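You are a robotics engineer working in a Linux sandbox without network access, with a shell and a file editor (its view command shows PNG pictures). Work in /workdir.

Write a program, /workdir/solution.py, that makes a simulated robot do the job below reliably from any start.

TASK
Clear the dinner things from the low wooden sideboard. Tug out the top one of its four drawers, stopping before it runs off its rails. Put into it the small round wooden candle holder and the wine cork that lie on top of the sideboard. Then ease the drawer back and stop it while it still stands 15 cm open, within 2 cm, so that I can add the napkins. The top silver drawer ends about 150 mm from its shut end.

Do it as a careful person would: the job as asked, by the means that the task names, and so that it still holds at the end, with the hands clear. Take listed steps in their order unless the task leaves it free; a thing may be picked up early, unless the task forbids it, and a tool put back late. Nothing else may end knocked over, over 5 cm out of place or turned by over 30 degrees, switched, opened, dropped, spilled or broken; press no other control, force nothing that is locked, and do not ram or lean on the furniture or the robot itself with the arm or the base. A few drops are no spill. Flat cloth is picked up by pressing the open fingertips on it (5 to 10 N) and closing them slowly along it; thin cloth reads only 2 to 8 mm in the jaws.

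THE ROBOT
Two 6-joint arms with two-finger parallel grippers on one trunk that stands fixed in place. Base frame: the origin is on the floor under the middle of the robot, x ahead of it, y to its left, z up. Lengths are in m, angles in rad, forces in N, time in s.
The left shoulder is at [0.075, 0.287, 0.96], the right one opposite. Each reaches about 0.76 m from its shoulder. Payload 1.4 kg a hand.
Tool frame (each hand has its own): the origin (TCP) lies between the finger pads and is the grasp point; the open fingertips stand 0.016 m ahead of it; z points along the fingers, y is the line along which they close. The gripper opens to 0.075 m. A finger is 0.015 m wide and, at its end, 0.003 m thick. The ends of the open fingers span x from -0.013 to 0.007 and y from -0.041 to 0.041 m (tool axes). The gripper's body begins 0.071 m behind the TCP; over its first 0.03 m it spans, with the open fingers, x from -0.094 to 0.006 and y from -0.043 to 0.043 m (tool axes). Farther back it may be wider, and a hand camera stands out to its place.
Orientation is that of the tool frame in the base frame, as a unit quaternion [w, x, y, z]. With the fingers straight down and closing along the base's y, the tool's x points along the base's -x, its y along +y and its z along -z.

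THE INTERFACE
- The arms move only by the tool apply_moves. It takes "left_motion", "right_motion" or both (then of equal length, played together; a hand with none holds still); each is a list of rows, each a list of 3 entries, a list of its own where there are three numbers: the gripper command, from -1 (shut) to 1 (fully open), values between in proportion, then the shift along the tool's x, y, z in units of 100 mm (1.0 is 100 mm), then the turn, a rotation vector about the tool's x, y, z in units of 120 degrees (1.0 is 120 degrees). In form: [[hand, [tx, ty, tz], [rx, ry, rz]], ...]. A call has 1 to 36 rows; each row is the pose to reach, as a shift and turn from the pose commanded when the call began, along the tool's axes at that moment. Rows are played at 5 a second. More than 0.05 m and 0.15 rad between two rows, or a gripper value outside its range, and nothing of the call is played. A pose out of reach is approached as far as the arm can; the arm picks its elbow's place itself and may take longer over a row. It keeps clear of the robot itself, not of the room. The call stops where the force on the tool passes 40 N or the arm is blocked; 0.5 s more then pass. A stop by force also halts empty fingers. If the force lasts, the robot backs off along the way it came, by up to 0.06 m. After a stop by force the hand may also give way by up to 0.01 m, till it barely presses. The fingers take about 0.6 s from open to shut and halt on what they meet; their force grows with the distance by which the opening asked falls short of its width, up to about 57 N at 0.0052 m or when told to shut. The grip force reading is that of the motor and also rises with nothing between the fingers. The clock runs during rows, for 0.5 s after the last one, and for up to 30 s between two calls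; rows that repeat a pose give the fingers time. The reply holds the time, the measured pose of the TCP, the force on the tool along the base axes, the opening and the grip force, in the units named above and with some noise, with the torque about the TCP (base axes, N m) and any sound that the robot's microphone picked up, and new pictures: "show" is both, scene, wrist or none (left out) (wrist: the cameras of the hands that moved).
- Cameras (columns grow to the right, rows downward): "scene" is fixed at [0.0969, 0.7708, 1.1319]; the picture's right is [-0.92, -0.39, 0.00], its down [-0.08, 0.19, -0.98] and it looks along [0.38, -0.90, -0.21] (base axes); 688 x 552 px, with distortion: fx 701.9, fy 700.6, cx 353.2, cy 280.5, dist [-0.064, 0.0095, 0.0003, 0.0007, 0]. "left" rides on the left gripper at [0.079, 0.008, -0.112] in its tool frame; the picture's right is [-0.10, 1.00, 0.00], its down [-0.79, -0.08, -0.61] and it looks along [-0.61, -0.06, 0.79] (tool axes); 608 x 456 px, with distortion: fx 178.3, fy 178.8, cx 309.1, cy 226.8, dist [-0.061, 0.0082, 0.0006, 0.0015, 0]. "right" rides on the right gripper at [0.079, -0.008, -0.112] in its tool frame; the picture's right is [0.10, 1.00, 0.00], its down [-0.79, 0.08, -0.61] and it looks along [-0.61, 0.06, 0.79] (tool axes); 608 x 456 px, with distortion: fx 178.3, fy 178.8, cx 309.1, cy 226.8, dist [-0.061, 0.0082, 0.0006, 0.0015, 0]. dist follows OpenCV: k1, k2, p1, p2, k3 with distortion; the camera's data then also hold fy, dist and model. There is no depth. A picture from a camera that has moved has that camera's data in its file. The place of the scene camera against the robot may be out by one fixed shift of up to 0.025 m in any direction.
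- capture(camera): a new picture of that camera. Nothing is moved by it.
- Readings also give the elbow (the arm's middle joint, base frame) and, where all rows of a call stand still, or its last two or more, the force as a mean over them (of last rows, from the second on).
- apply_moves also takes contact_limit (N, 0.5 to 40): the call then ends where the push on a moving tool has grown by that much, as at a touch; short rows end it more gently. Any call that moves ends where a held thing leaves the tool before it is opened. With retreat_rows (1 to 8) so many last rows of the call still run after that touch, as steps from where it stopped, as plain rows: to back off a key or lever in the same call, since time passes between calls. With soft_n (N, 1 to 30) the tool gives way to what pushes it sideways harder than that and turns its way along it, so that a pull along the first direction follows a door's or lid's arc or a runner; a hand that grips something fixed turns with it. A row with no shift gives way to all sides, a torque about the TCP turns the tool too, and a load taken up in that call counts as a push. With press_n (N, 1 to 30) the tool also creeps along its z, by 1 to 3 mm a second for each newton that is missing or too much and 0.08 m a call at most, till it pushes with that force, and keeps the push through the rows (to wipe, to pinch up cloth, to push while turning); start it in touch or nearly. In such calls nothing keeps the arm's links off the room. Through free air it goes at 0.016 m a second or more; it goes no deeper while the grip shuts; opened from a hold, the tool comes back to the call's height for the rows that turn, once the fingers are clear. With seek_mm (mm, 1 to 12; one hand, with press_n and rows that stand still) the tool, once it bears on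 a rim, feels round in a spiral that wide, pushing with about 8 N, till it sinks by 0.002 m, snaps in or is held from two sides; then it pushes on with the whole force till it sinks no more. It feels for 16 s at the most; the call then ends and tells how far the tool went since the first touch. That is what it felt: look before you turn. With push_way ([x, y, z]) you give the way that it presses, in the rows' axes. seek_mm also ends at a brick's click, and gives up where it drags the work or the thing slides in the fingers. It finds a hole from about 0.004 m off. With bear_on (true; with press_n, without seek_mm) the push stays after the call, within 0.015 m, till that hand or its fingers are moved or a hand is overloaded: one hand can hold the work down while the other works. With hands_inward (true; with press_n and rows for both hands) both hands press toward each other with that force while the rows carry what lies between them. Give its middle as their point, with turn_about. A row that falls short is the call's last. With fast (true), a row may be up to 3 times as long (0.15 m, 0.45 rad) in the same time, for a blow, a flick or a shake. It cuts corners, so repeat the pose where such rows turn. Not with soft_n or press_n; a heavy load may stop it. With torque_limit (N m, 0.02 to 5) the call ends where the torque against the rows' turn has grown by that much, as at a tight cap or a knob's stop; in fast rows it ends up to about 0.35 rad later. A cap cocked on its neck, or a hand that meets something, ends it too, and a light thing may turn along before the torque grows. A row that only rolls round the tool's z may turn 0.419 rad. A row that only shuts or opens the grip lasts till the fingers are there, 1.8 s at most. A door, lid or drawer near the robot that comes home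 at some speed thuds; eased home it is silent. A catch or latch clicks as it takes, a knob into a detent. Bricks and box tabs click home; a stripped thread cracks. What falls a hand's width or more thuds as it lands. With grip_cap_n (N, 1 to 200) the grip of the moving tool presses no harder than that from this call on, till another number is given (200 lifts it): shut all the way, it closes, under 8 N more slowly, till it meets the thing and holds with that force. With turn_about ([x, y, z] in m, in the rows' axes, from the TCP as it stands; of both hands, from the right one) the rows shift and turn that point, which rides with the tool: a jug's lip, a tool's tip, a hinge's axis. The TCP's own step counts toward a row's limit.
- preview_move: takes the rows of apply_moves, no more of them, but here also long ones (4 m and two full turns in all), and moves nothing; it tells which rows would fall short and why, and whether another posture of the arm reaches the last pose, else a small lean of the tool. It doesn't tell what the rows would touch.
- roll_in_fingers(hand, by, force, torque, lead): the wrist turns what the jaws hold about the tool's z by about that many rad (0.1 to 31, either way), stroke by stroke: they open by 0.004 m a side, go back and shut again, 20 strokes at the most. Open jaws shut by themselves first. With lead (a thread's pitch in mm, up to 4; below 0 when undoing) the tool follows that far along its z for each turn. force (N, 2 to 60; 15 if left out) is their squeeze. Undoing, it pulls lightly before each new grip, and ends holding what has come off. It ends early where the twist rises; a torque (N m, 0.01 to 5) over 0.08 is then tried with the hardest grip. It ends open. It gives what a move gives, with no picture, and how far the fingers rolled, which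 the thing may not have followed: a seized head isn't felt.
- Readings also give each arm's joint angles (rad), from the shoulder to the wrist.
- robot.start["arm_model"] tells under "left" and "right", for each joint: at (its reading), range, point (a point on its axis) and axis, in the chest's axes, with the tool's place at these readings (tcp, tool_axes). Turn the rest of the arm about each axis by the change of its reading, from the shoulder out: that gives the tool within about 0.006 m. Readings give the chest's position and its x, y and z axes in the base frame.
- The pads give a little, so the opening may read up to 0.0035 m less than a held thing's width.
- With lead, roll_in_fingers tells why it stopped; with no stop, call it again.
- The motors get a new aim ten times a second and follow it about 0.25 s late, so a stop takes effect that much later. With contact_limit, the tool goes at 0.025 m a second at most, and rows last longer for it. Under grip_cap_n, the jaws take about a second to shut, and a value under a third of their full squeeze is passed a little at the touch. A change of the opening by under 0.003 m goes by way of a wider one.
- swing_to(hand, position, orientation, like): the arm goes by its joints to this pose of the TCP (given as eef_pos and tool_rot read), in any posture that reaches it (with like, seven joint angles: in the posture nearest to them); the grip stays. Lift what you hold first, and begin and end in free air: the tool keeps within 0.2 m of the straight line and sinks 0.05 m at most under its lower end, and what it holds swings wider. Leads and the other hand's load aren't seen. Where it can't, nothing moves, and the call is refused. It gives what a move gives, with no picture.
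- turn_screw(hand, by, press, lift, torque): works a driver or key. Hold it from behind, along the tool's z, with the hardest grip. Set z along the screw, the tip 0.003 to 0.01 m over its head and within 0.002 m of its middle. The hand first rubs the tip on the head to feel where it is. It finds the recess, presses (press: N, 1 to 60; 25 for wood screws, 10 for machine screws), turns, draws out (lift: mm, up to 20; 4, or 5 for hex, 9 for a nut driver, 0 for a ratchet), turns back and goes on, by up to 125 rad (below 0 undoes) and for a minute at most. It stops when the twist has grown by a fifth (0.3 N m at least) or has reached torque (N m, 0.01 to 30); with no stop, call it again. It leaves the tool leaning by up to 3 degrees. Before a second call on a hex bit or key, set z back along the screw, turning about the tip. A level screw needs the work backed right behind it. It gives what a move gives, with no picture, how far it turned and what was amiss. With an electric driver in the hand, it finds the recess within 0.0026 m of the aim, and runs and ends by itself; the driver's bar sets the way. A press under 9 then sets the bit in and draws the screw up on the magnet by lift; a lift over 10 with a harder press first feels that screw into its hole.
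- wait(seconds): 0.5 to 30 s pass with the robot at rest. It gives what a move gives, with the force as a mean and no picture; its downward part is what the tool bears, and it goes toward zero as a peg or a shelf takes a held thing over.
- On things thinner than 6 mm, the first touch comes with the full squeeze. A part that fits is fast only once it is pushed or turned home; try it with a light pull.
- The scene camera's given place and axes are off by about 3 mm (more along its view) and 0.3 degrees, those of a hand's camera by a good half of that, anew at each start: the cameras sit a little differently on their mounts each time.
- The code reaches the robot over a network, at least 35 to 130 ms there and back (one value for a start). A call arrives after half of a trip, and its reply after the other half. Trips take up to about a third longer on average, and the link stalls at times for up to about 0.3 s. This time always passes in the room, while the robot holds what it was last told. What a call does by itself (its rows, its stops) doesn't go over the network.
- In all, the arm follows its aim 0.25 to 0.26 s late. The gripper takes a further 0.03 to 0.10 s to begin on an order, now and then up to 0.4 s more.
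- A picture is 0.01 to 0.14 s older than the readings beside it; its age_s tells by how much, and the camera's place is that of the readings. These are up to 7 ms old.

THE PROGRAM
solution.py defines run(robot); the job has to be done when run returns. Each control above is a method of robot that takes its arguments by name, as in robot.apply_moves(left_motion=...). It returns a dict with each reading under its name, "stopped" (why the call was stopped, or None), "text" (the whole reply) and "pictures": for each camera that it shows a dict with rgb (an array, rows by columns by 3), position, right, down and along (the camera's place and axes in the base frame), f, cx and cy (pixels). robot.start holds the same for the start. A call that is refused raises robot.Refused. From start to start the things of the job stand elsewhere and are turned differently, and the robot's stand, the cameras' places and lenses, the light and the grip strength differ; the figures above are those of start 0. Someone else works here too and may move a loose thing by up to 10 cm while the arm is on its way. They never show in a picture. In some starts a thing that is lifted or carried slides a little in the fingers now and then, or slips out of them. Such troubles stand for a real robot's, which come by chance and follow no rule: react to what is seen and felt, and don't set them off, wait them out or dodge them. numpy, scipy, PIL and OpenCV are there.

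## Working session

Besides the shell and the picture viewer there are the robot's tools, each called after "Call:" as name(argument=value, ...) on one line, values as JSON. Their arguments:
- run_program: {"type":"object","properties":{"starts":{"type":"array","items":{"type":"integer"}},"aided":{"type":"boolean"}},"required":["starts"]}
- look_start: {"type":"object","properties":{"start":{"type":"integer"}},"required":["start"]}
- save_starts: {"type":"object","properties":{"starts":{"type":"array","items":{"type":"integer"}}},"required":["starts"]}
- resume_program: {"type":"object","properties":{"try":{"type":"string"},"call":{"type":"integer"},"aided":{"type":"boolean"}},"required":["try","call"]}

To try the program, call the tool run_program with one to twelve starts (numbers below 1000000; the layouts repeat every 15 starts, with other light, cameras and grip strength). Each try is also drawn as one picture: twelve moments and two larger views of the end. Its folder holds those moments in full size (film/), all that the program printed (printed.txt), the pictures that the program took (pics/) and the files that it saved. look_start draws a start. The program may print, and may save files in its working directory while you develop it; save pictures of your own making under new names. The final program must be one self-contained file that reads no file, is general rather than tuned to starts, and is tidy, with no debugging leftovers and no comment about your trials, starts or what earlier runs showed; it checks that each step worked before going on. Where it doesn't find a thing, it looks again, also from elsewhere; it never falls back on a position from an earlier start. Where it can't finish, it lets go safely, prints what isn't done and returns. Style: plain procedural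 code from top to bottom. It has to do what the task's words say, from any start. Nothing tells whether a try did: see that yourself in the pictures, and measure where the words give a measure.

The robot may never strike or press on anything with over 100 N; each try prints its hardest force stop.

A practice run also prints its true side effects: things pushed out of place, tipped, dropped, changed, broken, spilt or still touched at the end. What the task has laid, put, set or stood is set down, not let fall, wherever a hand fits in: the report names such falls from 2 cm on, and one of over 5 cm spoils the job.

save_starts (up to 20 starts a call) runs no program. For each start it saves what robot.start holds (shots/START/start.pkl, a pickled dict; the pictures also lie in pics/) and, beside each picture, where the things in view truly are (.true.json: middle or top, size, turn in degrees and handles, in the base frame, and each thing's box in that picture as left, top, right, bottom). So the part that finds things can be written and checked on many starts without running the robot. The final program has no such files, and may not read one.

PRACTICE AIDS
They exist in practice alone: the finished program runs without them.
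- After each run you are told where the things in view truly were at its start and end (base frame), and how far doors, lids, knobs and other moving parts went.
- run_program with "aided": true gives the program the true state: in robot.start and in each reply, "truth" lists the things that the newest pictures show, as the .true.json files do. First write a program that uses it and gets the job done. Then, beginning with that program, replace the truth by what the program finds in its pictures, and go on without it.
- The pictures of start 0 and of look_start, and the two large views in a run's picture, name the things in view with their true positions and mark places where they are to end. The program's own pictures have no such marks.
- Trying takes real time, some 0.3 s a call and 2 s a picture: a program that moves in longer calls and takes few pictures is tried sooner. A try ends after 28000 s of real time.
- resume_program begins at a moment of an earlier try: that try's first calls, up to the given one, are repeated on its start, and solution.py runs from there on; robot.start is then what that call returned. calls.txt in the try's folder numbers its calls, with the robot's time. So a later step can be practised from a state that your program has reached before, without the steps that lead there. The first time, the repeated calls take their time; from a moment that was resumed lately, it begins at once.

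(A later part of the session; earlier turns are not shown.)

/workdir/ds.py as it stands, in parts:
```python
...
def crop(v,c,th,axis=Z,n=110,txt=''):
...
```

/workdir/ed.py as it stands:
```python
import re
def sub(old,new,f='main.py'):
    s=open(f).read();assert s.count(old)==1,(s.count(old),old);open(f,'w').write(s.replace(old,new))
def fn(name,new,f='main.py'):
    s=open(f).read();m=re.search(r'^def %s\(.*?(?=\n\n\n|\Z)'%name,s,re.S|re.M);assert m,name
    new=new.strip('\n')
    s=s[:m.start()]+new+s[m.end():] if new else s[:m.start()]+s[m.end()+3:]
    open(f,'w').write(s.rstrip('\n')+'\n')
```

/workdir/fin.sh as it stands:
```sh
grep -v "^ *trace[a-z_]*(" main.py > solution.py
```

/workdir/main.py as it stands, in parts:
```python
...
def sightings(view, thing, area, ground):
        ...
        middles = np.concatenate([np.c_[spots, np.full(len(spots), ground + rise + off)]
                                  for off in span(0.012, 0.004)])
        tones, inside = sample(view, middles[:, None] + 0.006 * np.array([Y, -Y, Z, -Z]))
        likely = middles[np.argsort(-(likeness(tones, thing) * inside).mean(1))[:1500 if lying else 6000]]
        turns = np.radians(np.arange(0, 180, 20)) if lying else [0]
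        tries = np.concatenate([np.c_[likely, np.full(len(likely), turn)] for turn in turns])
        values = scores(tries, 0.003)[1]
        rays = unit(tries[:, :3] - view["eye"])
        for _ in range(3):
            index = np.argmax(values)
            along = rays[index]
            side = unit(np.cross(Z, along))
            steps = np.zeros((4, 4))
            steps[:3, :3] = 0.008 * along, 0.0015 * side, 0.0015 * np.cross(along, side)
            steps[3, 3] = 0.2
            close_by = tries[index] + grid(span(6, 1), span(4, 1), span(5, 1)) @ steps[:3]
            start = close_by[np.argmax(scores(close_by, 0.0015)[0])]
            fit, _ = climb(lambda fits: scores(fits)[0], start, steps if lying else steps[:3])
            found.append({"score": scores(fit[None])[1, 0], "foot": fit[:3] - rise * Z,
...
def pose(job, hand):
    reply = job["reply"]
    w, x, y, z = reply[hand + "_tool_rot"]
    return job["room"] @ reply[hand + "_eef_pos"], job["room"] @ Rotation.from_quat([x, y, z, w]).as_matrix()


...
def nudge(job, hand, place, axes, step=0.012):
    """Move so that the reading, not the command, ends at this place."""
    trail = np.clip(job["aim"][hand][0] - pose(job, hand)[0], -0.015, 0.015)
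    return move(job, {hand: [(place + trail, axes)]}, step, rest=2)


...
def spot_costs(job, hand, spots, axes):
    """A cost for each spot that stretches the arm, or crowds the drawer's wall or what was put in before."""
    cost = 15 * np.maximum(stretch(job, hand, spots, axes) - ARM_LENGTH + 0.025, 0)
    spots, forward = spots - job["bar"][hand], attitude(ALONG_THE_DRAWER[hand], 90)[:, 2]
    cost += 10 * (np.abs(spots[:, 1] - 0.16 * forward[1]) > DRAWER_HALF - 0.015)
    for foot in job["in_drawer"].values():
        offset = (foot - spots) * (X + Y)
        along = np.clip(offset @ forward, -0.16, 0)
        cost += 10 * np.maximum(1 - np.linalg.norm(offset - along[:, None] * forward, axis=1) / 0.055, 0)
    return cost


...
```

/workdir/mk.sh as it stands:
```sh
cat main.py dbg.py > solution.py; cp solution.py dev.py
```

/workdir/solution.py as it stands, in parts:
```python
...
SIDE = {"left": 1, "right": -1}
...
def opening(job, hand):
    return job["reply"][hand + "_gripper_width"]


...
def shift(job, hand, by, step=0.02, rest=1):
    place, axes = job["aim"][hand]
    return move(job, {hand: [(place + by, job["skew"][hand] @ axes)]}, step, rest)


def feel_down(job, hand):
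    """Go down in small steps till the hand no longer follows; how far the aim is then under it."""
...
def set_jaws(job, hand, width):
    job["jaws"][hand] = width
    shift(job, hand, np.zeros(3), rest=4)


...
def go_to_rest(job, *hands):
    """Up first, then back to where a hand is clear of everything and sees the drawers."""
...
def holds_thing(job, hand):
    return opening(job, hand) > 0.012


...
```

```bash
cd /workdir && for s in 1013 1015; do ls runs/025_start$s/pics/*.png | tr '\n' ' '; echo; done; python3 - <<'E'
import glob
from PIL import Image
rows=[]
for s in (1013,1015):
    f=sorted(glob.glob(f'runs/025_start{s}/pics/*.png'))
    rows.append([Image.open(x).convert('RGB') for x in f[-5:-3]])
W,H=rows[0][0].size
im=Image.new('RGB',(2*W,2*H))
for j,r in enumerate(rows):
    for i,p in enumerate(r): im.paste(p.resize((W,H)),(i*W,j*H))
im.save('pics/a.png')
E
```

```text
runs/025_start1013/pics/000_left.png runs/025_start1013/pics/000_right.png runs/025_start1013/pics/000_scene.png runs/025_start1013/pics/003_left.png runs/025_start1013/pics/006_right.png runs/025_start1013/pics/009_left.png runs/025_start1013/pics/012_right.png runs/025_start1013/pics/017_left.png runs/025_start1013/pics/033_left.png runs/025_start1013/pics/035_right.png runs/025_start1013/pics/039_left.png runs/025_start1013/pics/041_right.png runs/025_start1013/pics/046_right.png runs/025_start1013/pics/050_right.png runs/025_start1013/pics/057_right.png runs/025_start1013/pics/073_right.png runs/025_start1013/pics/078_left.png runs/025_start1013/pics/080_right.png runs/025_start1013/pics/085_left.png runs/025_start1013/pics/089_left.png runs/025_start1013/pics/095_left.png runs/025_start1013/pics/109_left.png runs/025_start1013/pics/114_left.png runs/025_start1013/pics/129_left.png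 runs/025_start1013/pics/131_right.png 
runs/025_start1015/pics/000_left.png runs/025_start1015/pics/000_right.png runs/025_start1015/pics/000_scene.png runs/025_start1015/pics/003_left.png runs/025_start1015/pics/006_right.png runs/025_start1015/pics/009_left.png runs/025_start1015/pics/012_right.png runs/025_start1015/pics/017_left.png runs/025_start1015/pics/033_left.png runs/025_start1015/pics/035_right.png runs/025_start1015/pics/040_right.png runs/025_start1015/pics/044_right.png runs/025_start1015/pics/051_right.png runs/025_start1015/pics/068_right.png runs/025_start1015/pics/073_left.png runs/025_start1015/pics/075_right.png runs/025_start1015/pics/080_left.png runs/025_start1015/pics/084_left.png runs/025_start1015/pics/090_left.png runs/025_start1015/pics/104_left.png runs/025_start1015/pics/109_left.png runs/025_start1015/pics/125_left.png runs/025_start1015/pics/127_right.png 
```

View /workdir/pics/a.png

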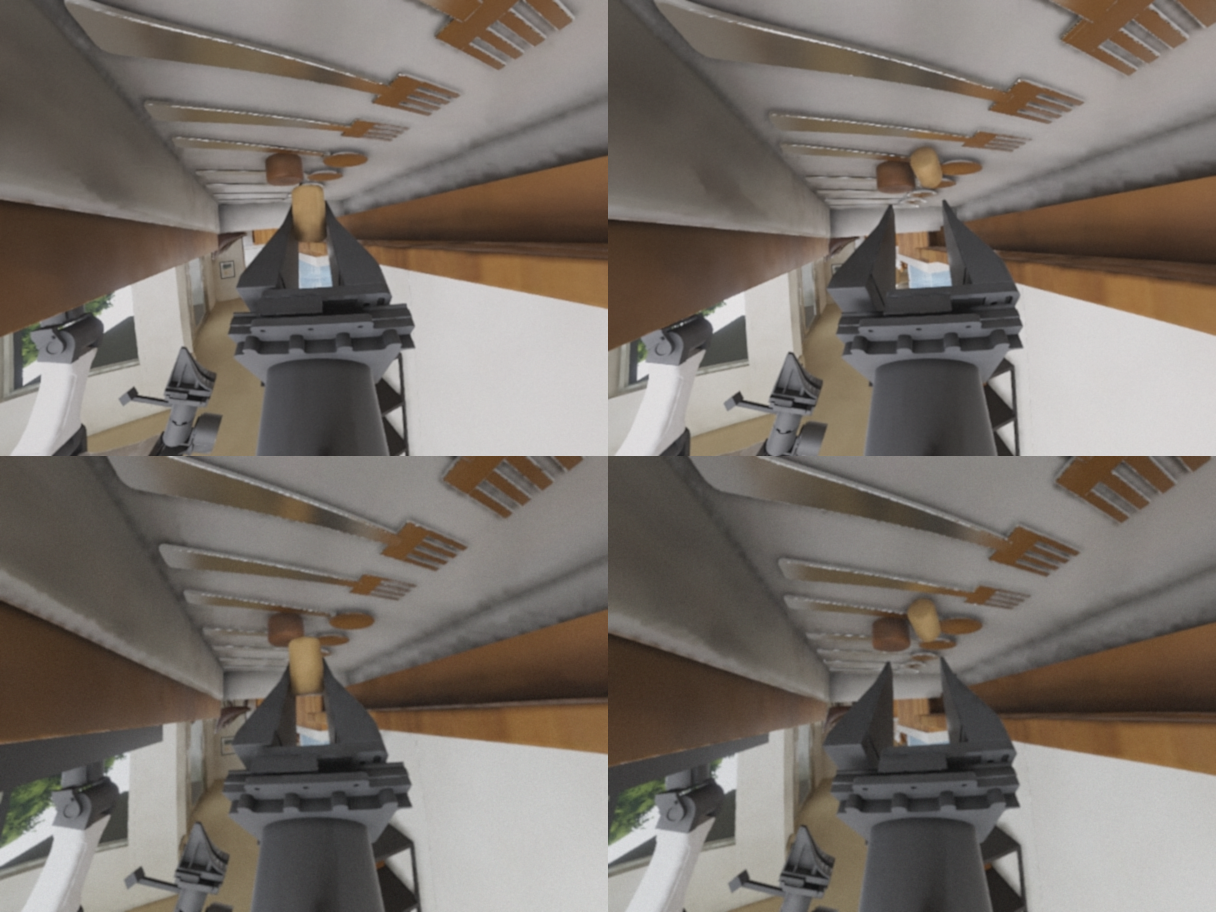

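```bash
cd /workdir && ls runs/025_start1015 runs/025_start1015/film; sed -n 88,106p runs/025_start1015/calls.txt | cut -c1-400; echo; sed -n 93,111p runs/025_start1013/calls.txt | cut -c1-400; for s in 248 250; do grep -B12 -A3 "^release" runs/024_start$s/log.txt | tail -16 | cut -c1-100; done
```

```text
runs/025_start1015:
calls.txt
film
film.png
pics
printed.txt
solution.py

runs/025_start1015/film:
00_0s.png
01_11s.png
02_31s.png
03_43s.png
04_58s.png
05_69s.png
06_87s.png
07_100s.png
08_112s.png
09_126s.png
10_152s.png
11_165s.png
88 139.9 s capture
89 141.8 s apply_moves
90 143.6 s apply_moves
91 145.7 s apply_moves
92 149.2 s apply_moves
93 151.0 s apply_moves
94 152.4 s apply_moves
95 154.3 s apply_moves
96 155.5 s apply_moves
97 157.0 s apply_moves
98 160.4 s apply_moves
99 162.0 s apply_moves
100 163.5 s wait
101 163.7 s capture
102 165.2 s wait
103 165.3 s capture

93 149.0 s apply_moves
94 150.9 s apply_moves
95 152.9 s apply_moves
96 156.3 s apply_moves
97 158.0 s apply_moves
98 159.4 s apply_moves
99 161.3 s apply_moves
100 162.7 s apply_moves
101 164.3 s apply_moves
102 168.0 s apply_moves
103 169.6 s apply_moves
104 171.2 s wait
105 171.3 s capture
106 172.9 s wait
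107 173.0 s capture
look 15 put_in left [ 1. -1.  0.]
spot [0.532 0.096 0.699] clutter 0.369 0.998
   115.5 l [0.531 0.096 0.744] lag [0 3 4] F [-4.8  1.   3.6] w 0.022  
   116.7 l [0.533 0.094 0.734] lag [-2  4  3] F [-3.9  0.9  1.6] w 0.022  
   117.8 l [0.535 0.093 0.729] lag [0 3 3] F [ 0.4 -0.7 -1. ] w 0.022  
   119.0 l [0.534 0.094 0.723] lag [0 3 2] F [-2.6  1.6  2.3] w 0.022  
   120.1 l [0.534 0.094 0.72 ] lag [0 3 4] F [-3.1  0.8  3. ] w 0.022  
   121.2 l [0.536 0.092 0.718] lag [2 2 7] F [-4.8  0.9  3.9] w 0.022  
   122.4 l [0.539 0.091 0.718] lag [ 5  0 12] F [-3.7  1.7  4.6] w 0.022  
   123.5 l [0.542 0.089 0.717] lag [ 7 -2 17] F [-3.9  0.5  6.3] w 0.022  
   124.7 l [0.542 0.088 0.719] lag [ 8 -2  6] F [ 3.3 -0.5 -1.7] w 0.022  
   126.4 l [0.539 0.09  0.717] lag [ 5 -1  4] F [ 0.9 -0.2 -0.5] w 0.04  
release [0.537 0.092 0.693] floor 0.699
   128.0 l [0.535 0.091 0.759] lag [ 1  0 -4] F [ 3.4 -1.5 -2.3] w 0.04  
look 16 check_in_drawer left [ 0.9 -1.1 -0. ]
seen drawer left wine cork 2.701 [0.537 0.097 0.701] 
look 15 put_in left [0.8 1.1 1.1]
spot [0.482 0.098 0.7  ] clutter 0.39 0.998
   116.9 l [0.476 0.098 0.736] lag [-2  1  1] F [-3.3  0.2  1.9] w 0.022  
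   118.0 l [0.482 0.096 0.727] lag [-2  1  1] F [-2.7  0.3  2.2] w 0.022  
   119.3 l [0.483 0.096 0.723] lag [-1  1  2] F [-2.5 -0.3  2.4] w 0.022  
   120.5 l [0.483 0.096 0.718] lag [-1  1  2] F [-4.7  0.5  4. ] w 0.022  
   121.7 l [0.484 0.095 0.714] lag [0 1 3] F [-3.4  1.3  2.4] w 0.022  
   122.8 l [0.484 0.095 0.71 ] lag [0 0 4] F [-3.2  1.5  2. ] w 0.022  
   124.0 l [0.486 0.094 0.709] lag [2 0 8] F [-2.7  0.9  4.9] w 0.022  
   125.2 l [0.488 0.092 0.709] lag [ 3 -2 13] F [-5.   1.5  7. ] w 0.022  
   126.4 l [0.488 0.093 0.71 ] lag [ 4 -2  6] F [ 2.3 -0.2  0.3] w 0.022  
   128.1 l [0.49  0.093 0.71 ] lag [ 6 -1  6] F [-0.2 -0.1  1.3] w 0.04  
release [0.491 0.095 0.695] floor 0.7
   129.7 l [0.485 0.095 0.749] lag [ 1  1 -5] F [ 3.1 -1.4 -2.4] w 0.04  
look 16 check_in_drawer left [1.  1.1 1.3]
seen drawer left wine cork 2.643 [0.485 0.098 0.7  ] 
```

```bash
cd /workdir && cp solution.py final_v7.py && cat > x7.py <<'E'


def set_down(job, hand):
    cork = opening(job, hand) < 0.03
    def snap(tag):
        if cork:
            from PIL import Image
            Image.fromarray(job["robot"].capture(camera=hand)["pictures"][hand]["rgb"]).save("rel_%s.png" % tag)
    snap("0")
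    pressed = feel_down(job, hand) if holds_thing(job, hand) else 0
    if not holds_thing(job, hand):
        return False
    snap("1")
    shift(job, hand, np.clip(pressed - 0.005, 0, 0.013) * Z, 0.004, rest=0)
    snap("2")
    set_jaws(job, hand, opening(job, hand) + 0.018)
    snap("3")
    return True
def ease_drawer_back(job):
    go_to_rest(job, *SIDE)
E
sh mk.sh; cat x7.py >> solution.py
```

```text
(no output)
```

Call:
run_program(starts=[1013,1015,263,265,278,280,293,295,308,310], aided=true)

```text
start 1013: the program ran to its end; ended at 154 s after 97 calls; force stops 0; side effects: none; picture: runs/026_start1013/film.png
truly, at the start (base frame, m): top silver drawer middle [0.786, 0.05, 0.707], slid to 0.0 (shut 0.0, open 0.31); candle holder middle [0.745, -0.118, 0.838], turned 164.0 degrees; wine cork middle [0.734, 0.215, 0.845], turned -84.0 degrees
truly, at the end (base frame, m): top silver drawer middle [0.528, 0.05, 0.707], slid to 0.2579 (shut 0.0, open 0.31); candle holder middle [0.53, 0.052, 0.705], turned -139.0 degrees; top silver drawer compartment top [0.585, 0.05, 0.692], turned 0.0 degrees; wine cork middle [0.528, 0.138, 0.712], turned -148.0 degrees; fork middle [0.525, 0.244, 0.693], turned 0.0 degrees; fork middle [0.525, 0.287, 0.693], turned -2.0 degrees; fork middle [0.525, 0.204, 0.693], turned -1.0 degrees; fork middle [0.525, 0.161, 0.693], turned -1.0 degrees; spoon middle [0.525, -0.157, 0.695], turned -1.0 degrees; fork middle [0.525, 0.118, 0.693], turned 0.0 degrees; spoon middle [0.525, -0.103, 0.695], turned -2.0 degrees
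truly, parts that move: top silver drawer slides from 0 (shut) to 310 (open) mm: 0 at the start, 0 to 258 on the way, 257.9 at the end; third silver drawer slides from 0 (shut) to 310 (open) mm: 0 at the start, 0 to 0 on the way, 0 at the end; second silver drawer slides from 0 (shut) to 310 (open) mm: 0 at the start, 0 to 0 on the way, 0 at the end
The top drawer stands 260 mm open.
The candle holder is in the drawer.
The wine cork is in the drawer.

start 1015: the program ran to its end; ended at 141 s after 90 calls; force stops 0; side effects: none; picture: runs/026_start1015/film.png
truly, at the start (base frame, m): top silver drawer middle [0.736, 0.05, 0.707], slid to 0.0 (shut 0.0, open 0.31); candle holder middle [0.688, -0.07, 0.838], turned -77.0 degrees; wine cork middle [0.652, 0.031, 0.845], turned 84.0 degrees
truly, at the end (base frame, m): top silver drawer middle [0.477, 0.05, 0.707], slid to 0.259 (shut 0.0, open 0.31); candle holder middle [0.474, 0.046, 0.705], turned -29.0 degrees; top silver drawer compartment top [0.534, 0.05, 0.692], turned 0.0 degrees; wine cork middle [0.478, 0.142, 0.712], turned 40.0 degrees; fork middle [0.474, 0.244, 0.693], turned 0.0 degrees; fork middle [0.474, 0.287, 0.693], turned -2.0 degrees; fork middle [0.474, 0.204, 0.693], turned -1.0 degrees; fork middle [0.474, 0.162, 0.693], turned -1.0 degrees; spoon middle [0.474, -0.157, 0.695], turned -1.0 degrees; fork middle [0.474, 0.118, 0.693], turned 0.0 degrees; spoon middle [0.474, -0.103, 0.695], turned -2.0 degrees; spoon middle [0.475, 0.072, 0.695], turned -4.0 degrees
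truly, parts that move: top silver drawer slides from 0 (shut) to 310 (open) mm: 0 at the start, 0 to 259 on the way, 259 at the end; third silver drawer slides from 0 (shut) to 310 (open) mm: 0 at the start, 0 to 0 on the way, 0 at the end; second silver drawer slides from 0 (shut) to 310 (open) mm: 0 at the start, 0 to 0 on the way, 0 at the end
The top drawer stands 261 mm open.
The candle holder is in the drawer.
The wine cork is in the drawer.

start 263: the program ran to its end; ended at 134 s after 89 calls; force stops 0; side effects: none; picture: runs/026_start263/film.png
truly, at the start (base frame, m): top silver drawer middle [0.786, 0.05, 0.707], slid to 0.0 (shut 0.0, open 0.31); candle holder middle [0.745, -0.118, 0.838], turned 164.0 degrees; wine cork middle [0.734, 0.215, 0.845], turned -84.0 degrees
truly, at the end (base frame, m): top silver drawer middle [0.528, 0.05, 0.707], slid to 0.2581 (shut 0.0, open 0.31); candle holder middle [0.524, 0.042, 0.705], turned -136.0 degrees; top silver drawer compartment top [0.585, 0.05, 0.692], turned 0.0 degrees; wine cork middle [0.525, 0.098, 0.712], turned -146.0 degrees; fork middle [0.525, 0.244, 0.693], turned 0.0 degrees; fork middle [0.525, 0.287, 0.693], turned -2.0 degrees; fork middle [0.525, 0.204, 0.693], turned -1.0 degrees; fork middle [0.525, 0.161, 0.693], turned -1.0 degrees; spoon middle [0.525, -0.157, 0.695], turned -1.0 degrees; fork middle [0.525, 0.118, 0.693], turned 0.0 degrees; spoon middle [0.525, -0.103, 0.695], turned -2.0 degrees
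truly, parts that move: top silver drawer slides from 0 (shut) to 310 (open) mm: 0 at the start, 0 to 258.1 on the way, 258.1 at the end; third silver drawer slides from 0 (shut) to 310 (open) mm: 0 at the start, 0 to 0 on the way, 0 at the end; second silver drawer slides from 0 (shut) to 310 (open) mm: 0 at the start, 0 to 0 on the way, 0 at the end
The top drawer stands 260 mm open.
The candle holder is in the drawer.
The wine cork is in the drawer.

start 265: the program ran to its end; ended at 132 s after 89 calls; force stops 0; side effects: none; picture: runs/026_start265/film.png
truly, at the start (base frame, m): top silver drawer middle [0.736, 0.05, 0.707], slid to 0.0 (shut 0.0, open 0.31); candle holder middle [0.688, -0.07, 0.838], turned -77.0 degrees; wine cork middle [0.652, 0.031, 0.845], turned 84.0 degrees
truly, at the end (base frame, m): top silver drawer middle [0.476, 0.05, 0.707], slid to 0.2592 (shut 0.0, open 0.31); candle holder middle [0.489, 0.094, 0.705], turned -29.0 degrees; top silver drawer compartment top [0.534, 0.05, 0.692], turned 0.0 degrees; wine cork middle [0.469, -0.021, 0.712], turned 40.0 degrees; fork middle [0.474, 0.244, 0.693], turned 0.0 degrees; fork middle [0.474, 0.287, 0.693], turned -2.0 degrees; fork middle [0.474, 0.204, 0.693], turned -1.0 degrees; fork middle [0.474, 0.161, 0.693], turned -1.0 degrees; spoon middle [0.474, -0.157, 0.695], turned -1.0 degrees; fork middle [0.475, 0.12, 0.693], turned 1.0 degrees; spoon middle [0.474, -0.103, 0.695], turned -2.0 degrees; spoon middle [0.474, 0.066, 0.695], turned 0.0 degrees
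truly, parts that move: top silver drawer slides from 0 (shut) to 310 (open) mm: 0 at the start, 0 to 259.3 on the way, 259.2 at the end; third silver drawer slides from 0 (shut) to 310 (open) mm: 0 at the start, 0 to 0 on the way, 0 at the end; second silver drawer slides from 0 (shut) to 310 (open) mm: 0 at the start, 0 to 0 on the way, 0 at the end
The top drawer stands 262 mm open.
The candle holder is in the drawer.
The wine cork is in the drawer.

start 278: the program ran to its end; ended at 138 s after 91 calls; force stops 0; side effects: none; picture: runs/026_start278/film.png
truly, at the start (base frame, m): top silver drawer middle [0.786, 0.05, 0.707], slid to 0.0 (shut 0.0, open 0.31); candle holder middle [0.745, -0.118, 0.838], turned 164.0 degrees; wine cork middle [0.734, 0.215, 0.845], turned -84.0 degrees
truly, at the end (base frame, m): top silver drawer middle [0.53, 0.05, 0.707], slid to 0.2561 (shut 0.0, open 0.31); candle holder middle [0.528, 0.048, 0.705], turned -138.0 degrees; top silver drawer compartment top [0.587, 0.05, 0.692], turned 0.0 degrees; wine cork middle [0.527, 0.144, 0.712], turned -146.0 degrees; fork middle [0.527, 0.244, 0.693], turned 0.0 degrees; fork middle [0.527, 0.287, 0.693], turned -2.0 degrees; fork middle [0.527, 0.204, 0.693], turned -1.0 degrees; fork middle [0.527, 0.161, 0.693], turned -1.0 degrees; spoon middle [0.527, -0.157, 0.695], turned -1.0 degrees; fork middle [0.527, 0.118, 0.693], turned 0.0 degrees; spoon middle [0.527, -0.103, 0.695], turned -2.0 degrees
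truly, parts that move: top silver drawer slides from 0 (shut) to 310 (open) mm: 0 at the start, 0 to 256.1 on the way, 256.1 at the end; third silver drawer slides from 0 (shut) to 310 (open) mm: 0 at the start, 0 to 0 on the way, 0 at the end; second silver drawer slides from 0 (shut) to 310 (open) mm: 0 at the start, 0 to 0 on the way, 0 at the end
The top drawer stands 260 mm open.
The candle holder is in the drawer.
The wine cork is in the drawer.

start 280: the program ran to its end; ended at 133 s after 91 calls; force stops 1, the hardest at 40 N; side effects: none; picture: runs/026_start280/film.png
truly, at the start (base frame, m): top silver drawer middle [0.736, 0.05, 0.707], slid to 0.0 (shut 0.0, open 0.31); candle holder middle [0.688, -0.07, 0.838], turned -77.0 degrees; wine cork middle [0.652, 0.031, 0.845], turned 84.0 degrees
truly, at the end (base frame, m): top silver drawer middle [0.478, 0.05, 0.707], slid to 0.2572 (shut 0.0, open 0.31); candle holder middle [0.466, 0.041, 0.705], turned -28.0 degrees; top silver drawer compartment top [0.536, 0.05, 0.692], turned 0.0 degrees; wine cork middle [0.49, 0.1, 0.712], turned 40.0 degrees; fork middle [0.476, 0.244, 0.693], turned 0.0 degrees; fork middle [0.476, 0.287, 0.693], turned -2.0 degrees; fork middle [0.476, 0.204, 0.693], turned -1.0 degrees; fork middle [0.476, 0.161, 0.693], turned -1.0 degrees; spoon middle [0.476, -0.157, 0.695], turned -1.0 degrees; fork middle [0.476, 0.119, 0.693], turned 0.0 degrees; spoon middle [0.476, -0.103, 0.695], turned -2.0 degrees; spoon middle [0.475, 0.07, 0.695], turned -3.0 degrees
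truly, parts that move: top silver drawer slides from 0 (shut) to 310 (open) mm: 0 at the start, 0 to 257.2 on the way, 257.2 at the end; third silver drawer slides from 0 (shut) to 310 (open) mm: 0 at the start, 0 to 0 on the way, 0 at the end; second silver drawer slides from 0 (shut) to 310 (open) mm: 0 at the start, 0 to 0 on the way, 0 at the end
The top drawer stands 262 mm open.
The candle holder is in the drawer.
The wine cork is in the drawer.

start 293: the program ran to its end; ended at 144 s after 93 calls; force stops 0; side effects: none; picture: runs/026_start293/film.png
truly, at the start (base frame, m): top silver drawer middle [0.786, 0.05, 0.707], slid to 0.0 (shut 0.0, open 0.31); candle holder middle [0.745, -0.118, 0.838], turned 164.0 degrees; wine cork middle [0.734, 0.215, 0.845], turned -84.0 degrees
truly, at the end (base frame, m): top silver drawer middle [0.527, 0.05, 0.707], slid to 0.2587 (shut 0.0, open 0.31); candle holder middle [0.543, 0.098, 0.705], turned -136.0 degrees; top silver drawer compartment top [0.584, 0.05, 0.692], turned 0.0 degrees; wine cork middle [0.534, -0.012, 0.712], turned -144.0 degrees; fork middle [0.524, 0.244, 0.693], turned 0.0 degrees; fork middle [0.524, 0.287, 0.693], turned -2.0 degrees; fork middle [0.524, 0.204, 0.693], turned -1.0 degrees; fork middle [0.524, 0.161, 0.693], turned -1.0 degrees; spoon middle [0.524, -0.157, 0.695], turned -1.0 degrees; fork middle [0.526, 0.123, 0.693], turned 1.0 degrees; spoon middle [0.524, -0.103, 0.695], turned -2.0 degrees
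truly, parts that move: top silver drawer slides from 0 (shut) to 310 (open) mm: 0 at the start, 0 to 258.7 on the way, 258.7 at the end; third silver drawer slides from 0 (shut) to 310 (open) mm: 0 at the start, 0 to 0 on the way, 0 at the end; second silver drawer slides from 0 (shut) to 310 (open) mm: 0 at the start, 0 to 0 on the way, 0 at the end
The top drawer stands 261 mm open.
The candle holder is in the drawer.
The wine cork is in the drawer.

start 295: the program ran to its end; ended at 145 s after 95 calls; force stops 0; side effects: none; picture: runs/026_start295/film.png
truly, at the start (base frame, m): top silver drawer middle [0.736, 0.05, 0.707], slid to 0.0 (shut 0.0, open 0.31); candle holder middle [0.688, -0.07, 0.838], turned -77.0 degrees; wine cork middle [0.652, 0.031, 0.845], turned 84.0 degrees
truly, at the end (base frame, m): top silver drawer middle [0.48, 0.05, 0.707], slid to 0.2556 (shut 0.0, open 0.31); candle holder middle [0.471, 0.044, 0.705], turned -28.0 degrees; top silver drawer compartment top [0.537, 0.05, 0.692], turned 0.0 degrees; wine cork middle [0.502, 0.073, 0.707], turned 29.0 degrees; fork middle [0.478, 0.244, 0.693], turned 0.0 degrees; fork middle [0.478, 0.287, 0.693], turned -2.0 degrees; fork middle [0.478, 0.204, 0.693], turned -1.0 degrees; fork middle [0.478, 0.161, 0.693], turned -1.0 degrees; spoon middle [0.478, -0.157, 0.695], turned -1.0 degrees; fork middle [0.484, 0.114, 0.693], turned 1.0 degrees; spoon middle [0.478, -0.103, 0.695], turned -2.0 degrees; spoon middle [0.478, 0.07, 0.695], turned -3.0 degrees; spoon middle [0.478, -0.045, 0.695], turned -2.0 degrees
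truly, parts that move: top silver drawer slides from 0 (shut) to 310 (open) mm: 0 at the start, 0 to 255.6 on the way, 255.6 at the end; third silver drawer slides from 0 (shut) to 310 (open) mm: 0 at the start, 0 to 0 on the way, 0 at the end; second silver drawer slides from 0 (shut) to 310 (open) mm: 0 at the start, 0 to 0 on the way, 0 at the end
The top drawer stands 261 mm open.
The candle holder is in the drawer.
The wine cork is in the drawer.

start 308: the program ran to its end; ended at 146 s after 92 calls; force stops 0; side effects: none; picture: runs/026_start308/film.png
truly, at the start (base frame, m): top silver drawer middle [0.786, 0.05, 0.707], slid to 0.0 (shut 0.0, open 0.31); candle holder middle [0.745, -0.118, 0.838], turned 164.0 degrees; wine cork middle [0.734, 0.215, 0.845], turned -84.0 degrees
truly, at the end (base frame, m): top silver drawer middle [0.53, 0.05, 0.707], slid to 0.2552 (shut 0.0, open 0.31); candle holder middle [0.541, 0.098, 0.705], turned -133.0 degrees; top silver drawer compartment top [0.588, 0.05, 0.692], turned 0.0 degrees; wine cork middle [0.534, -0.012, 0.712], turned -145.0 degrees; fork middle [0.528, 0.244, 0.693], turned 0.0 degrees; fork middle [0.528, 0.287, 0.693], turned -2.0 degrees; fork middle [0.528, 0.204, 0.693], turned -1.0 degrees; fork middle [0.528, 0.161, 0.693], turned -1.0 degrees; spoon middle [0.528, -0.157, 0.695], turned -1.0 degrees; fork middle [0.529, 0.123, 0.693], turned 0.0 degrees; spoon middle [0.528, -0.103, 0.695], turned -2.0 degrees
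truly, parts that move: top silver drawer slides from 0 (shut) to 310 (open) mm: 0 at the start, 0 to 255.2 on the way, 255.2 at the end; third silver drawer slides from 0 (shut) to 310 (open) mm: 0 at the start, 0 to 0 on the way, 0 at the end; second silver drawer slides from 0 (shut) to 310 (open) mm: 0 at the start, 0 to 0 on the way, 0 at the end
The top drawer stands 259 mm open.
The candle holder is in the drawer.
The wine cork is in the drawer.

start 310: the program ran to its end; ended at 140 s after 91 calls; force stops 0; side effects: none; picture: runs/026_start310/film.png
truly, at the start (base frame, m): top silver drawer middle [0.736, 0.05, 0.707], slid to 0.0 (shut 0.0, open 0.31); candle holder middle [0.688, -0.07, 0.838], turned -77.0 degrees; wine cork middle [0.652, 0.031, 0.845], turned 84.0 degrees
truly, at the end (base frame, m): top silver drawer middle [0.48, 0.05, 0.707], slid to 0.2561 (shut 0.0, open 0.31); candle holder middle [0.472, 0.045, 0.705], turned -29.0 degrees; top silver drawer compartment top [0.537, 0.05, 0.692], turned 0.0 degrees; wine cork middle [0.485, 0.096, 0.712], turned 41.0 degrees; fork middle [0.477, 0.244, 0.693], turned 0.0 degrees; fork middle [0.477, 0.287, 0.693], turned -2.0 degrees; fork middle [0.477, 0.204, 0.693], turned -1.0 degrees; fork middle [0.477, 0.161, 0.693], turned -1.0 degrees; spoon middle [0.477, -0.157, 0.695], turned -1.0 degrees; fork middle [0.477, 0.118, 0.693], turned 0.0 degrees; spoon middle [0.477, -0.103, 0.695], turned -2.0 degrees; spoon middle [0.477, 0.071, 0.695], turned -3.0 degrees
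truly, parts that move: top silver drawer slides from 0 (shut) to 310 (open) mm: 0 at the start, 0 to 256.1 on the way, 256.1 at the end; third silver drawer slides from 0 (shut) to 310 (open) mm: 0 at the start, 0 to 0 on the way, 0 at the end; second silver drawer slides from 0 (shut) to 310 (open) mm: 0 at the start, 0 to 0 on the way, 0 at the end
The top drawer stands 261 mm open.
The candle holder is in the drawer.
The wine cork is in the drawer.
```

```bash
cd /workdir && grep -n -B10 -A10 '!!' runs/026_start280/log.txt | cut -c1-420; echo; grep -B12 -A3 "^release" runs/026_start295/log.txt | tail -16 | cut -c1-140; ls runs/026_start295; python3 - <<'E'
from PIL import Image
im=Image.new('RGB',(4*320,3*320))
for j,s in enumerate((295,310,263)):
    for i in range(4):
        import glob
        f=glob.glob(f'runs/026_start{s}/**/rel_{i}.png',recursive=True)[0]
        p=Image.open(f).crop((245,140,373,268)).rotate(180).resize((320,320),Image.BICUBIC)
        im.paste(p,(i*320,j*320))
im.save('pics/a.png')
E
```

```text
38-   51.6 r [ 0.643 -0.085  0.892] lag [-2  1  4] F [-6.6 -2.  -1.3] w 0.075  
39-look 7 still_there right [1.2 0.1 0.2]
40-seen close right candle holder 1.669 [ 0.692 -0.072  0.825]  true [ 0.688 -0.07   0.838] 0
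41-seen close right wine cork 2.013 [0.656 0.031 0.828]  true [0.652 0.031 0.845] 0
42-plan right candle holder cost 0.3 swing 0 tilt 50 roll 0 tip 0.009 past 0.014 cam 0.020 spare 0.011
43-   55.6 r [ 0.681 -0.075  0.852] lag [-3  1  4] F [-7.5 -2.6  0. ] w 0.075  
44-look 8 still_there right [ 1.  -0.1  0. ]
45-seen close right candle holder 2.628 [ 0.69  -0.072  0.826]  true [ 0.688 -0.07   0.838] 0
46-plan right candle holder cost 0.2 swing 0 tilt 50 roll 0 tip 0.009 past 0.014 cam 0.020 spare 0.011
47-   58.6 r [ 0.695 -0.07   0.848] lag [0 2 7] F [-9.2 -2.   1. ] w 0.075  
48:   59.5 r [ 0.694 -0.07   0.842] lag [0 0 0] F [-1.  -0.7 -0.4] w 0.075 !! stopped in row 3 (right hand): the force on the tool passed its limit at 40 N (the readings are from after the stop); the commanded pose is now the measured one stopped in row 3 (right hand): the force on the tool passed its limit at 40 N (the readings are from after the stop); the commanded pose is now the measured one
49-   61.7 r [ 0.694 -0.07   0.842] lag [0 0 0] F [0.9 0.6 0.3] w 0.04  
50-   65.8 r [0.476 0.077 0.762] lag [ 1 -1  7] F [-3.1 -1.3  2.2] w 0.04  
51-look 9 put_in right [ 0.8  0.9 -1.5]
52-spot [0.465 0.039 0.699] clutter 0.162 0.769
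53-   69.1 r [0.465 0.046 0.734] lag [0 1 1] F [0.9 1.6 0.6] w 0.04  
54-   70.3 r [0.467 0.044 0.731] lag [0 1 6] F [-1.6 -0.8  2.1] w 0.04  
55-   71.4 r [0.465 0.043 0.723] lag [-2 -1  3] F [-2.3 -1.7  1. ] w 0.04  
56-   72.6 r [0.464 0.043 0.718] lag [-3 -1  3] F [-2.  -2.1  0.9] w 0.04  
57-   73.7 r [0.464 0.042 0.712] lag [-2 -1  2] F [-3.  -2.1  1.4] w 0.04  
58-   74.9 r [0.465 0.043 0.709] lag [-2 -1  4] F [-2.8 -1.7  2.9] w 0.04  

look 15 put_in left [0.8 1.2 1.9]
spot [0.483 0.1   0.698] clutter 0.501 0.998
   123.5 l [0.48  0.098 0.736] lag [-3  1  0] F [-2.6 -0.2  2.5] w 0.022  
   124.6 l [0.486 0.096 0.728] lag [-1  2  1] F [-3.4 -0.1  2.5] w 0.022  
   126.2 l [0.486 0.096 0.724] lag [-1  1  1] F [-3.2  1.   2. ] w 0.022  
   127.4 l [0.486 0.095 0.718] lag [-1  1  1] F [-2.2  0.4  1.7] w 0.022  
   128.6 l [0.486 0.095 0.715] lag [-1  1  2] F [-3.1  0.3  2.4] w 0.022  
   129.8 l [0.487 0.095 0.711] lag [0 1 3] F [-1.2 -0.3  2.3] w 0.022  
   131.1 l [0.49  0.093 0.711] lag [ 4 -2  8] F [-3.3  0.8  4. ] w 0.022  
   132.3 l [0.493 0.092 0.711] lag [ 6 -3 13] F [-3.8  1.8  6.6] w 0.022  
   133.5 l [0.493 0.091 0.711] lag [ 6 -3  6] F [ 0.3 -0.2  2.3] w 0.022  
   135.6 l [0.492 0.092 0.71 ] lag [ 5 -3  5] F [ 0.1 -0.4  1.5] w 0.04  
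release [0.491 0.096 0.693] floor 0.698
   137.5 l [0.485 0.095 0.752] lag [-2  0 -4] F [ 3.3 -0.8 -2.6] w 0.04  
look 16 check_in_drawer left [0.8 1.1 1.9]
seen drawer left wine cork 2.358 [0.5   0.069 0.69 ]  true [0.502 0.073 0.707] 90
calls.txt
film
film.png
log.pkl
log.txt
pics
printed.txt
rel_0.png
rel_1.png
rel_2.png
rel_3.png
solution.py
```

View /workdir/pics/a.png

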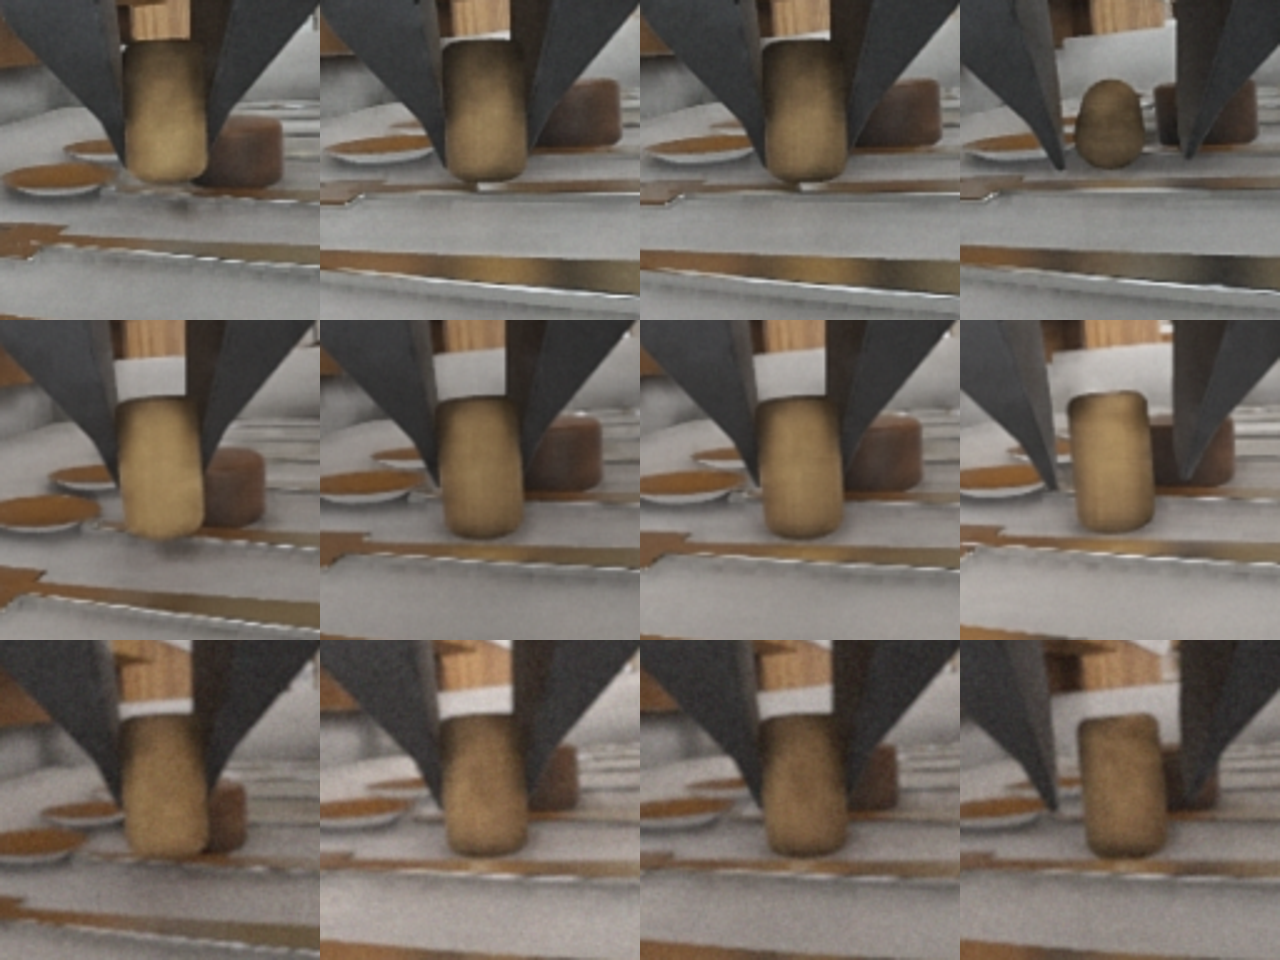

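```bash
cd /workdir && grep -l "force on the tool passed" runs/*/log.txt; ls -d runs/0* | wc -l; cat > t42.py <<'E'
import glob,re,numpy as np
num=lambda s:np.array([float(x) for x in s.split()])
rows=[]
for d in sorted(glob.glob('runs/01[6-9]*')+glob.glob('runs/02[0-46]*')):
    try:L=open(d+'/log.txt').read().split('\n')
    except: continue
    for i,l in enumerate(L):
        if l.startswith('plan') and L[i-1].startswith('seen close') and L[i+1].startswith('  '):
            j=i+1;M=[]
            while L[j].startswith('  ') and 'w 0.07' in L[j]:
                M.append(L[j]);j+=1
            if not L[j].startswith('  ') or not M: continue
            foot=num(re.search(r'\[(.*?)\]',L[i-1]).group(1))
            tilt,tip=map(float,re.search(r'tilt (\S+) roll \S+ tip (\S+)',l).groups())
            z=foot[2]+tip+.016*np.cos(np.radians(tilt))
            rows.append((d[5:],l.split()[2],tip,[round(1000*(num(re.search(r'\[(.*?)\]',m).group(1))[2]-z)) for m in M+[L[j]]]))
from collections import Counter
for n in('candle','wine'):
    R=[r for r in rows if r[1]==n]
    print(n,len(R),'nudges',Counter(len(r[3])-1 for r in R),'first',sorted(Counter(r[3][0] for r in R).items()),'last',sorted(Counter(r[3][-2] for r in R).items()))
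    print([r[3] for r in R if len(r[3])>2])
E
python3 t42.py
```

```text
runs/014_start68/log.txt
runs/026_start280/log.txt
183
candle 84 nudges Counter({1: 72, 2: 6, 3: 6}) first [(-5, 1), (-3, 2), (-2, 9), (-1, 8), (0, 22), (1, 14), (2, 10), (3, 7), (4, 9), (5, 1), (9, 1)] last [(-5, 2), (-4, 3), (-3, 6), (-2, 10), (-1, 8), (0, 23), (1, 15), (2, 10), (3, 4), (4, 3)]
[[5, -3, -2], [9, -4, -4, -4], [4, -4, -2, -1], [4, 1, -2], [3, -6, -5, -5], [4, -4, -4, -4], [4, -4, -4, -3], [4, -3, -2], [3, -3, -5], [-5, 0, 0], [3, -3, -3], [4, -5, -5, -5]]
wine 90 nudges Counter({1: 80, 2: 6, 3: 4}) first [(-5, 2), (-4, 4), (-3, 3), (-2, 3), (-1, 9), (0, 31), (1, 18), (2, 10), (3, 5), (4, 3), (5, 2)] last [(-8, 1), (-7, 1), (-5, 1), (-4, 2), (-3, 4), (-2, 4), (-1, 10), (0, 32), (1, 18), (2, 10), (3, 5), (4, 2)]
[[5, -3, -3], [5, 0, -1], [-4, -3, -3], [3, -2, -2], [-3, 3, 6], [-4, 3, -4, -5], [-5, -6, -5, -8], [-4, -1, -1], [4, -4, -8, -9], [-5, 5, -7, -7]]
```

```bash
cd /workdir && python3 - <<'E'
from ed import *
sub('''        for _ in range(3):
            off = grasp["tcp"] - pose(job, hand)[0]
            if np.linalg.norm(off) < 0.004 or not nudge(job, hand, grasp["tcp"], grasp["axes"], 0.008):''',
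'''        for step in (0.006, 0.002, 0.002):
            off = grasp["tcp"] - pose(job, hand)[0]
            if np.linalg.norm(off) < 0.004 or not nudge(job, hand, grasp["tcp"], grasp["axes"], step):''')
sub('''axis=1) / 0.055, 0)''','''axis=1) / 0.049, 0)''')
E
cp main.py main_v8.py; sh mk.sh; sh fin.sh; python3 -c "import solution"; diff final_v7.py solution.py; grep -c trace solution.py; ls runs | sed 's/.*start//' | sort -n | tail -1
```

```text
774c774
<         for _ in range(3):
---
>         for step in (0.006, 0.002, 0.002):
776c776
<             if np.linalg.norm(off) < 0.004 or not nudge(job, hand, grasp["tcp"], grasp["axes"], 0.008):
---
>             if np.linalg.norm(off) < 0.004 or not nudge(job, hand, grasp["tcp"], grasp["axes"], step):
852c852
<         cost += 10 * np.maximum(1 - np.linalg.norm(offset - along[:, None] * forward, axis=1) / 0.055, 0)
---
>         cost += 10 * np.maximum(1 - np.linalg.norm(offset - along[:, None] * forward, axis=1) / 0.049, 0)
0
1016
```

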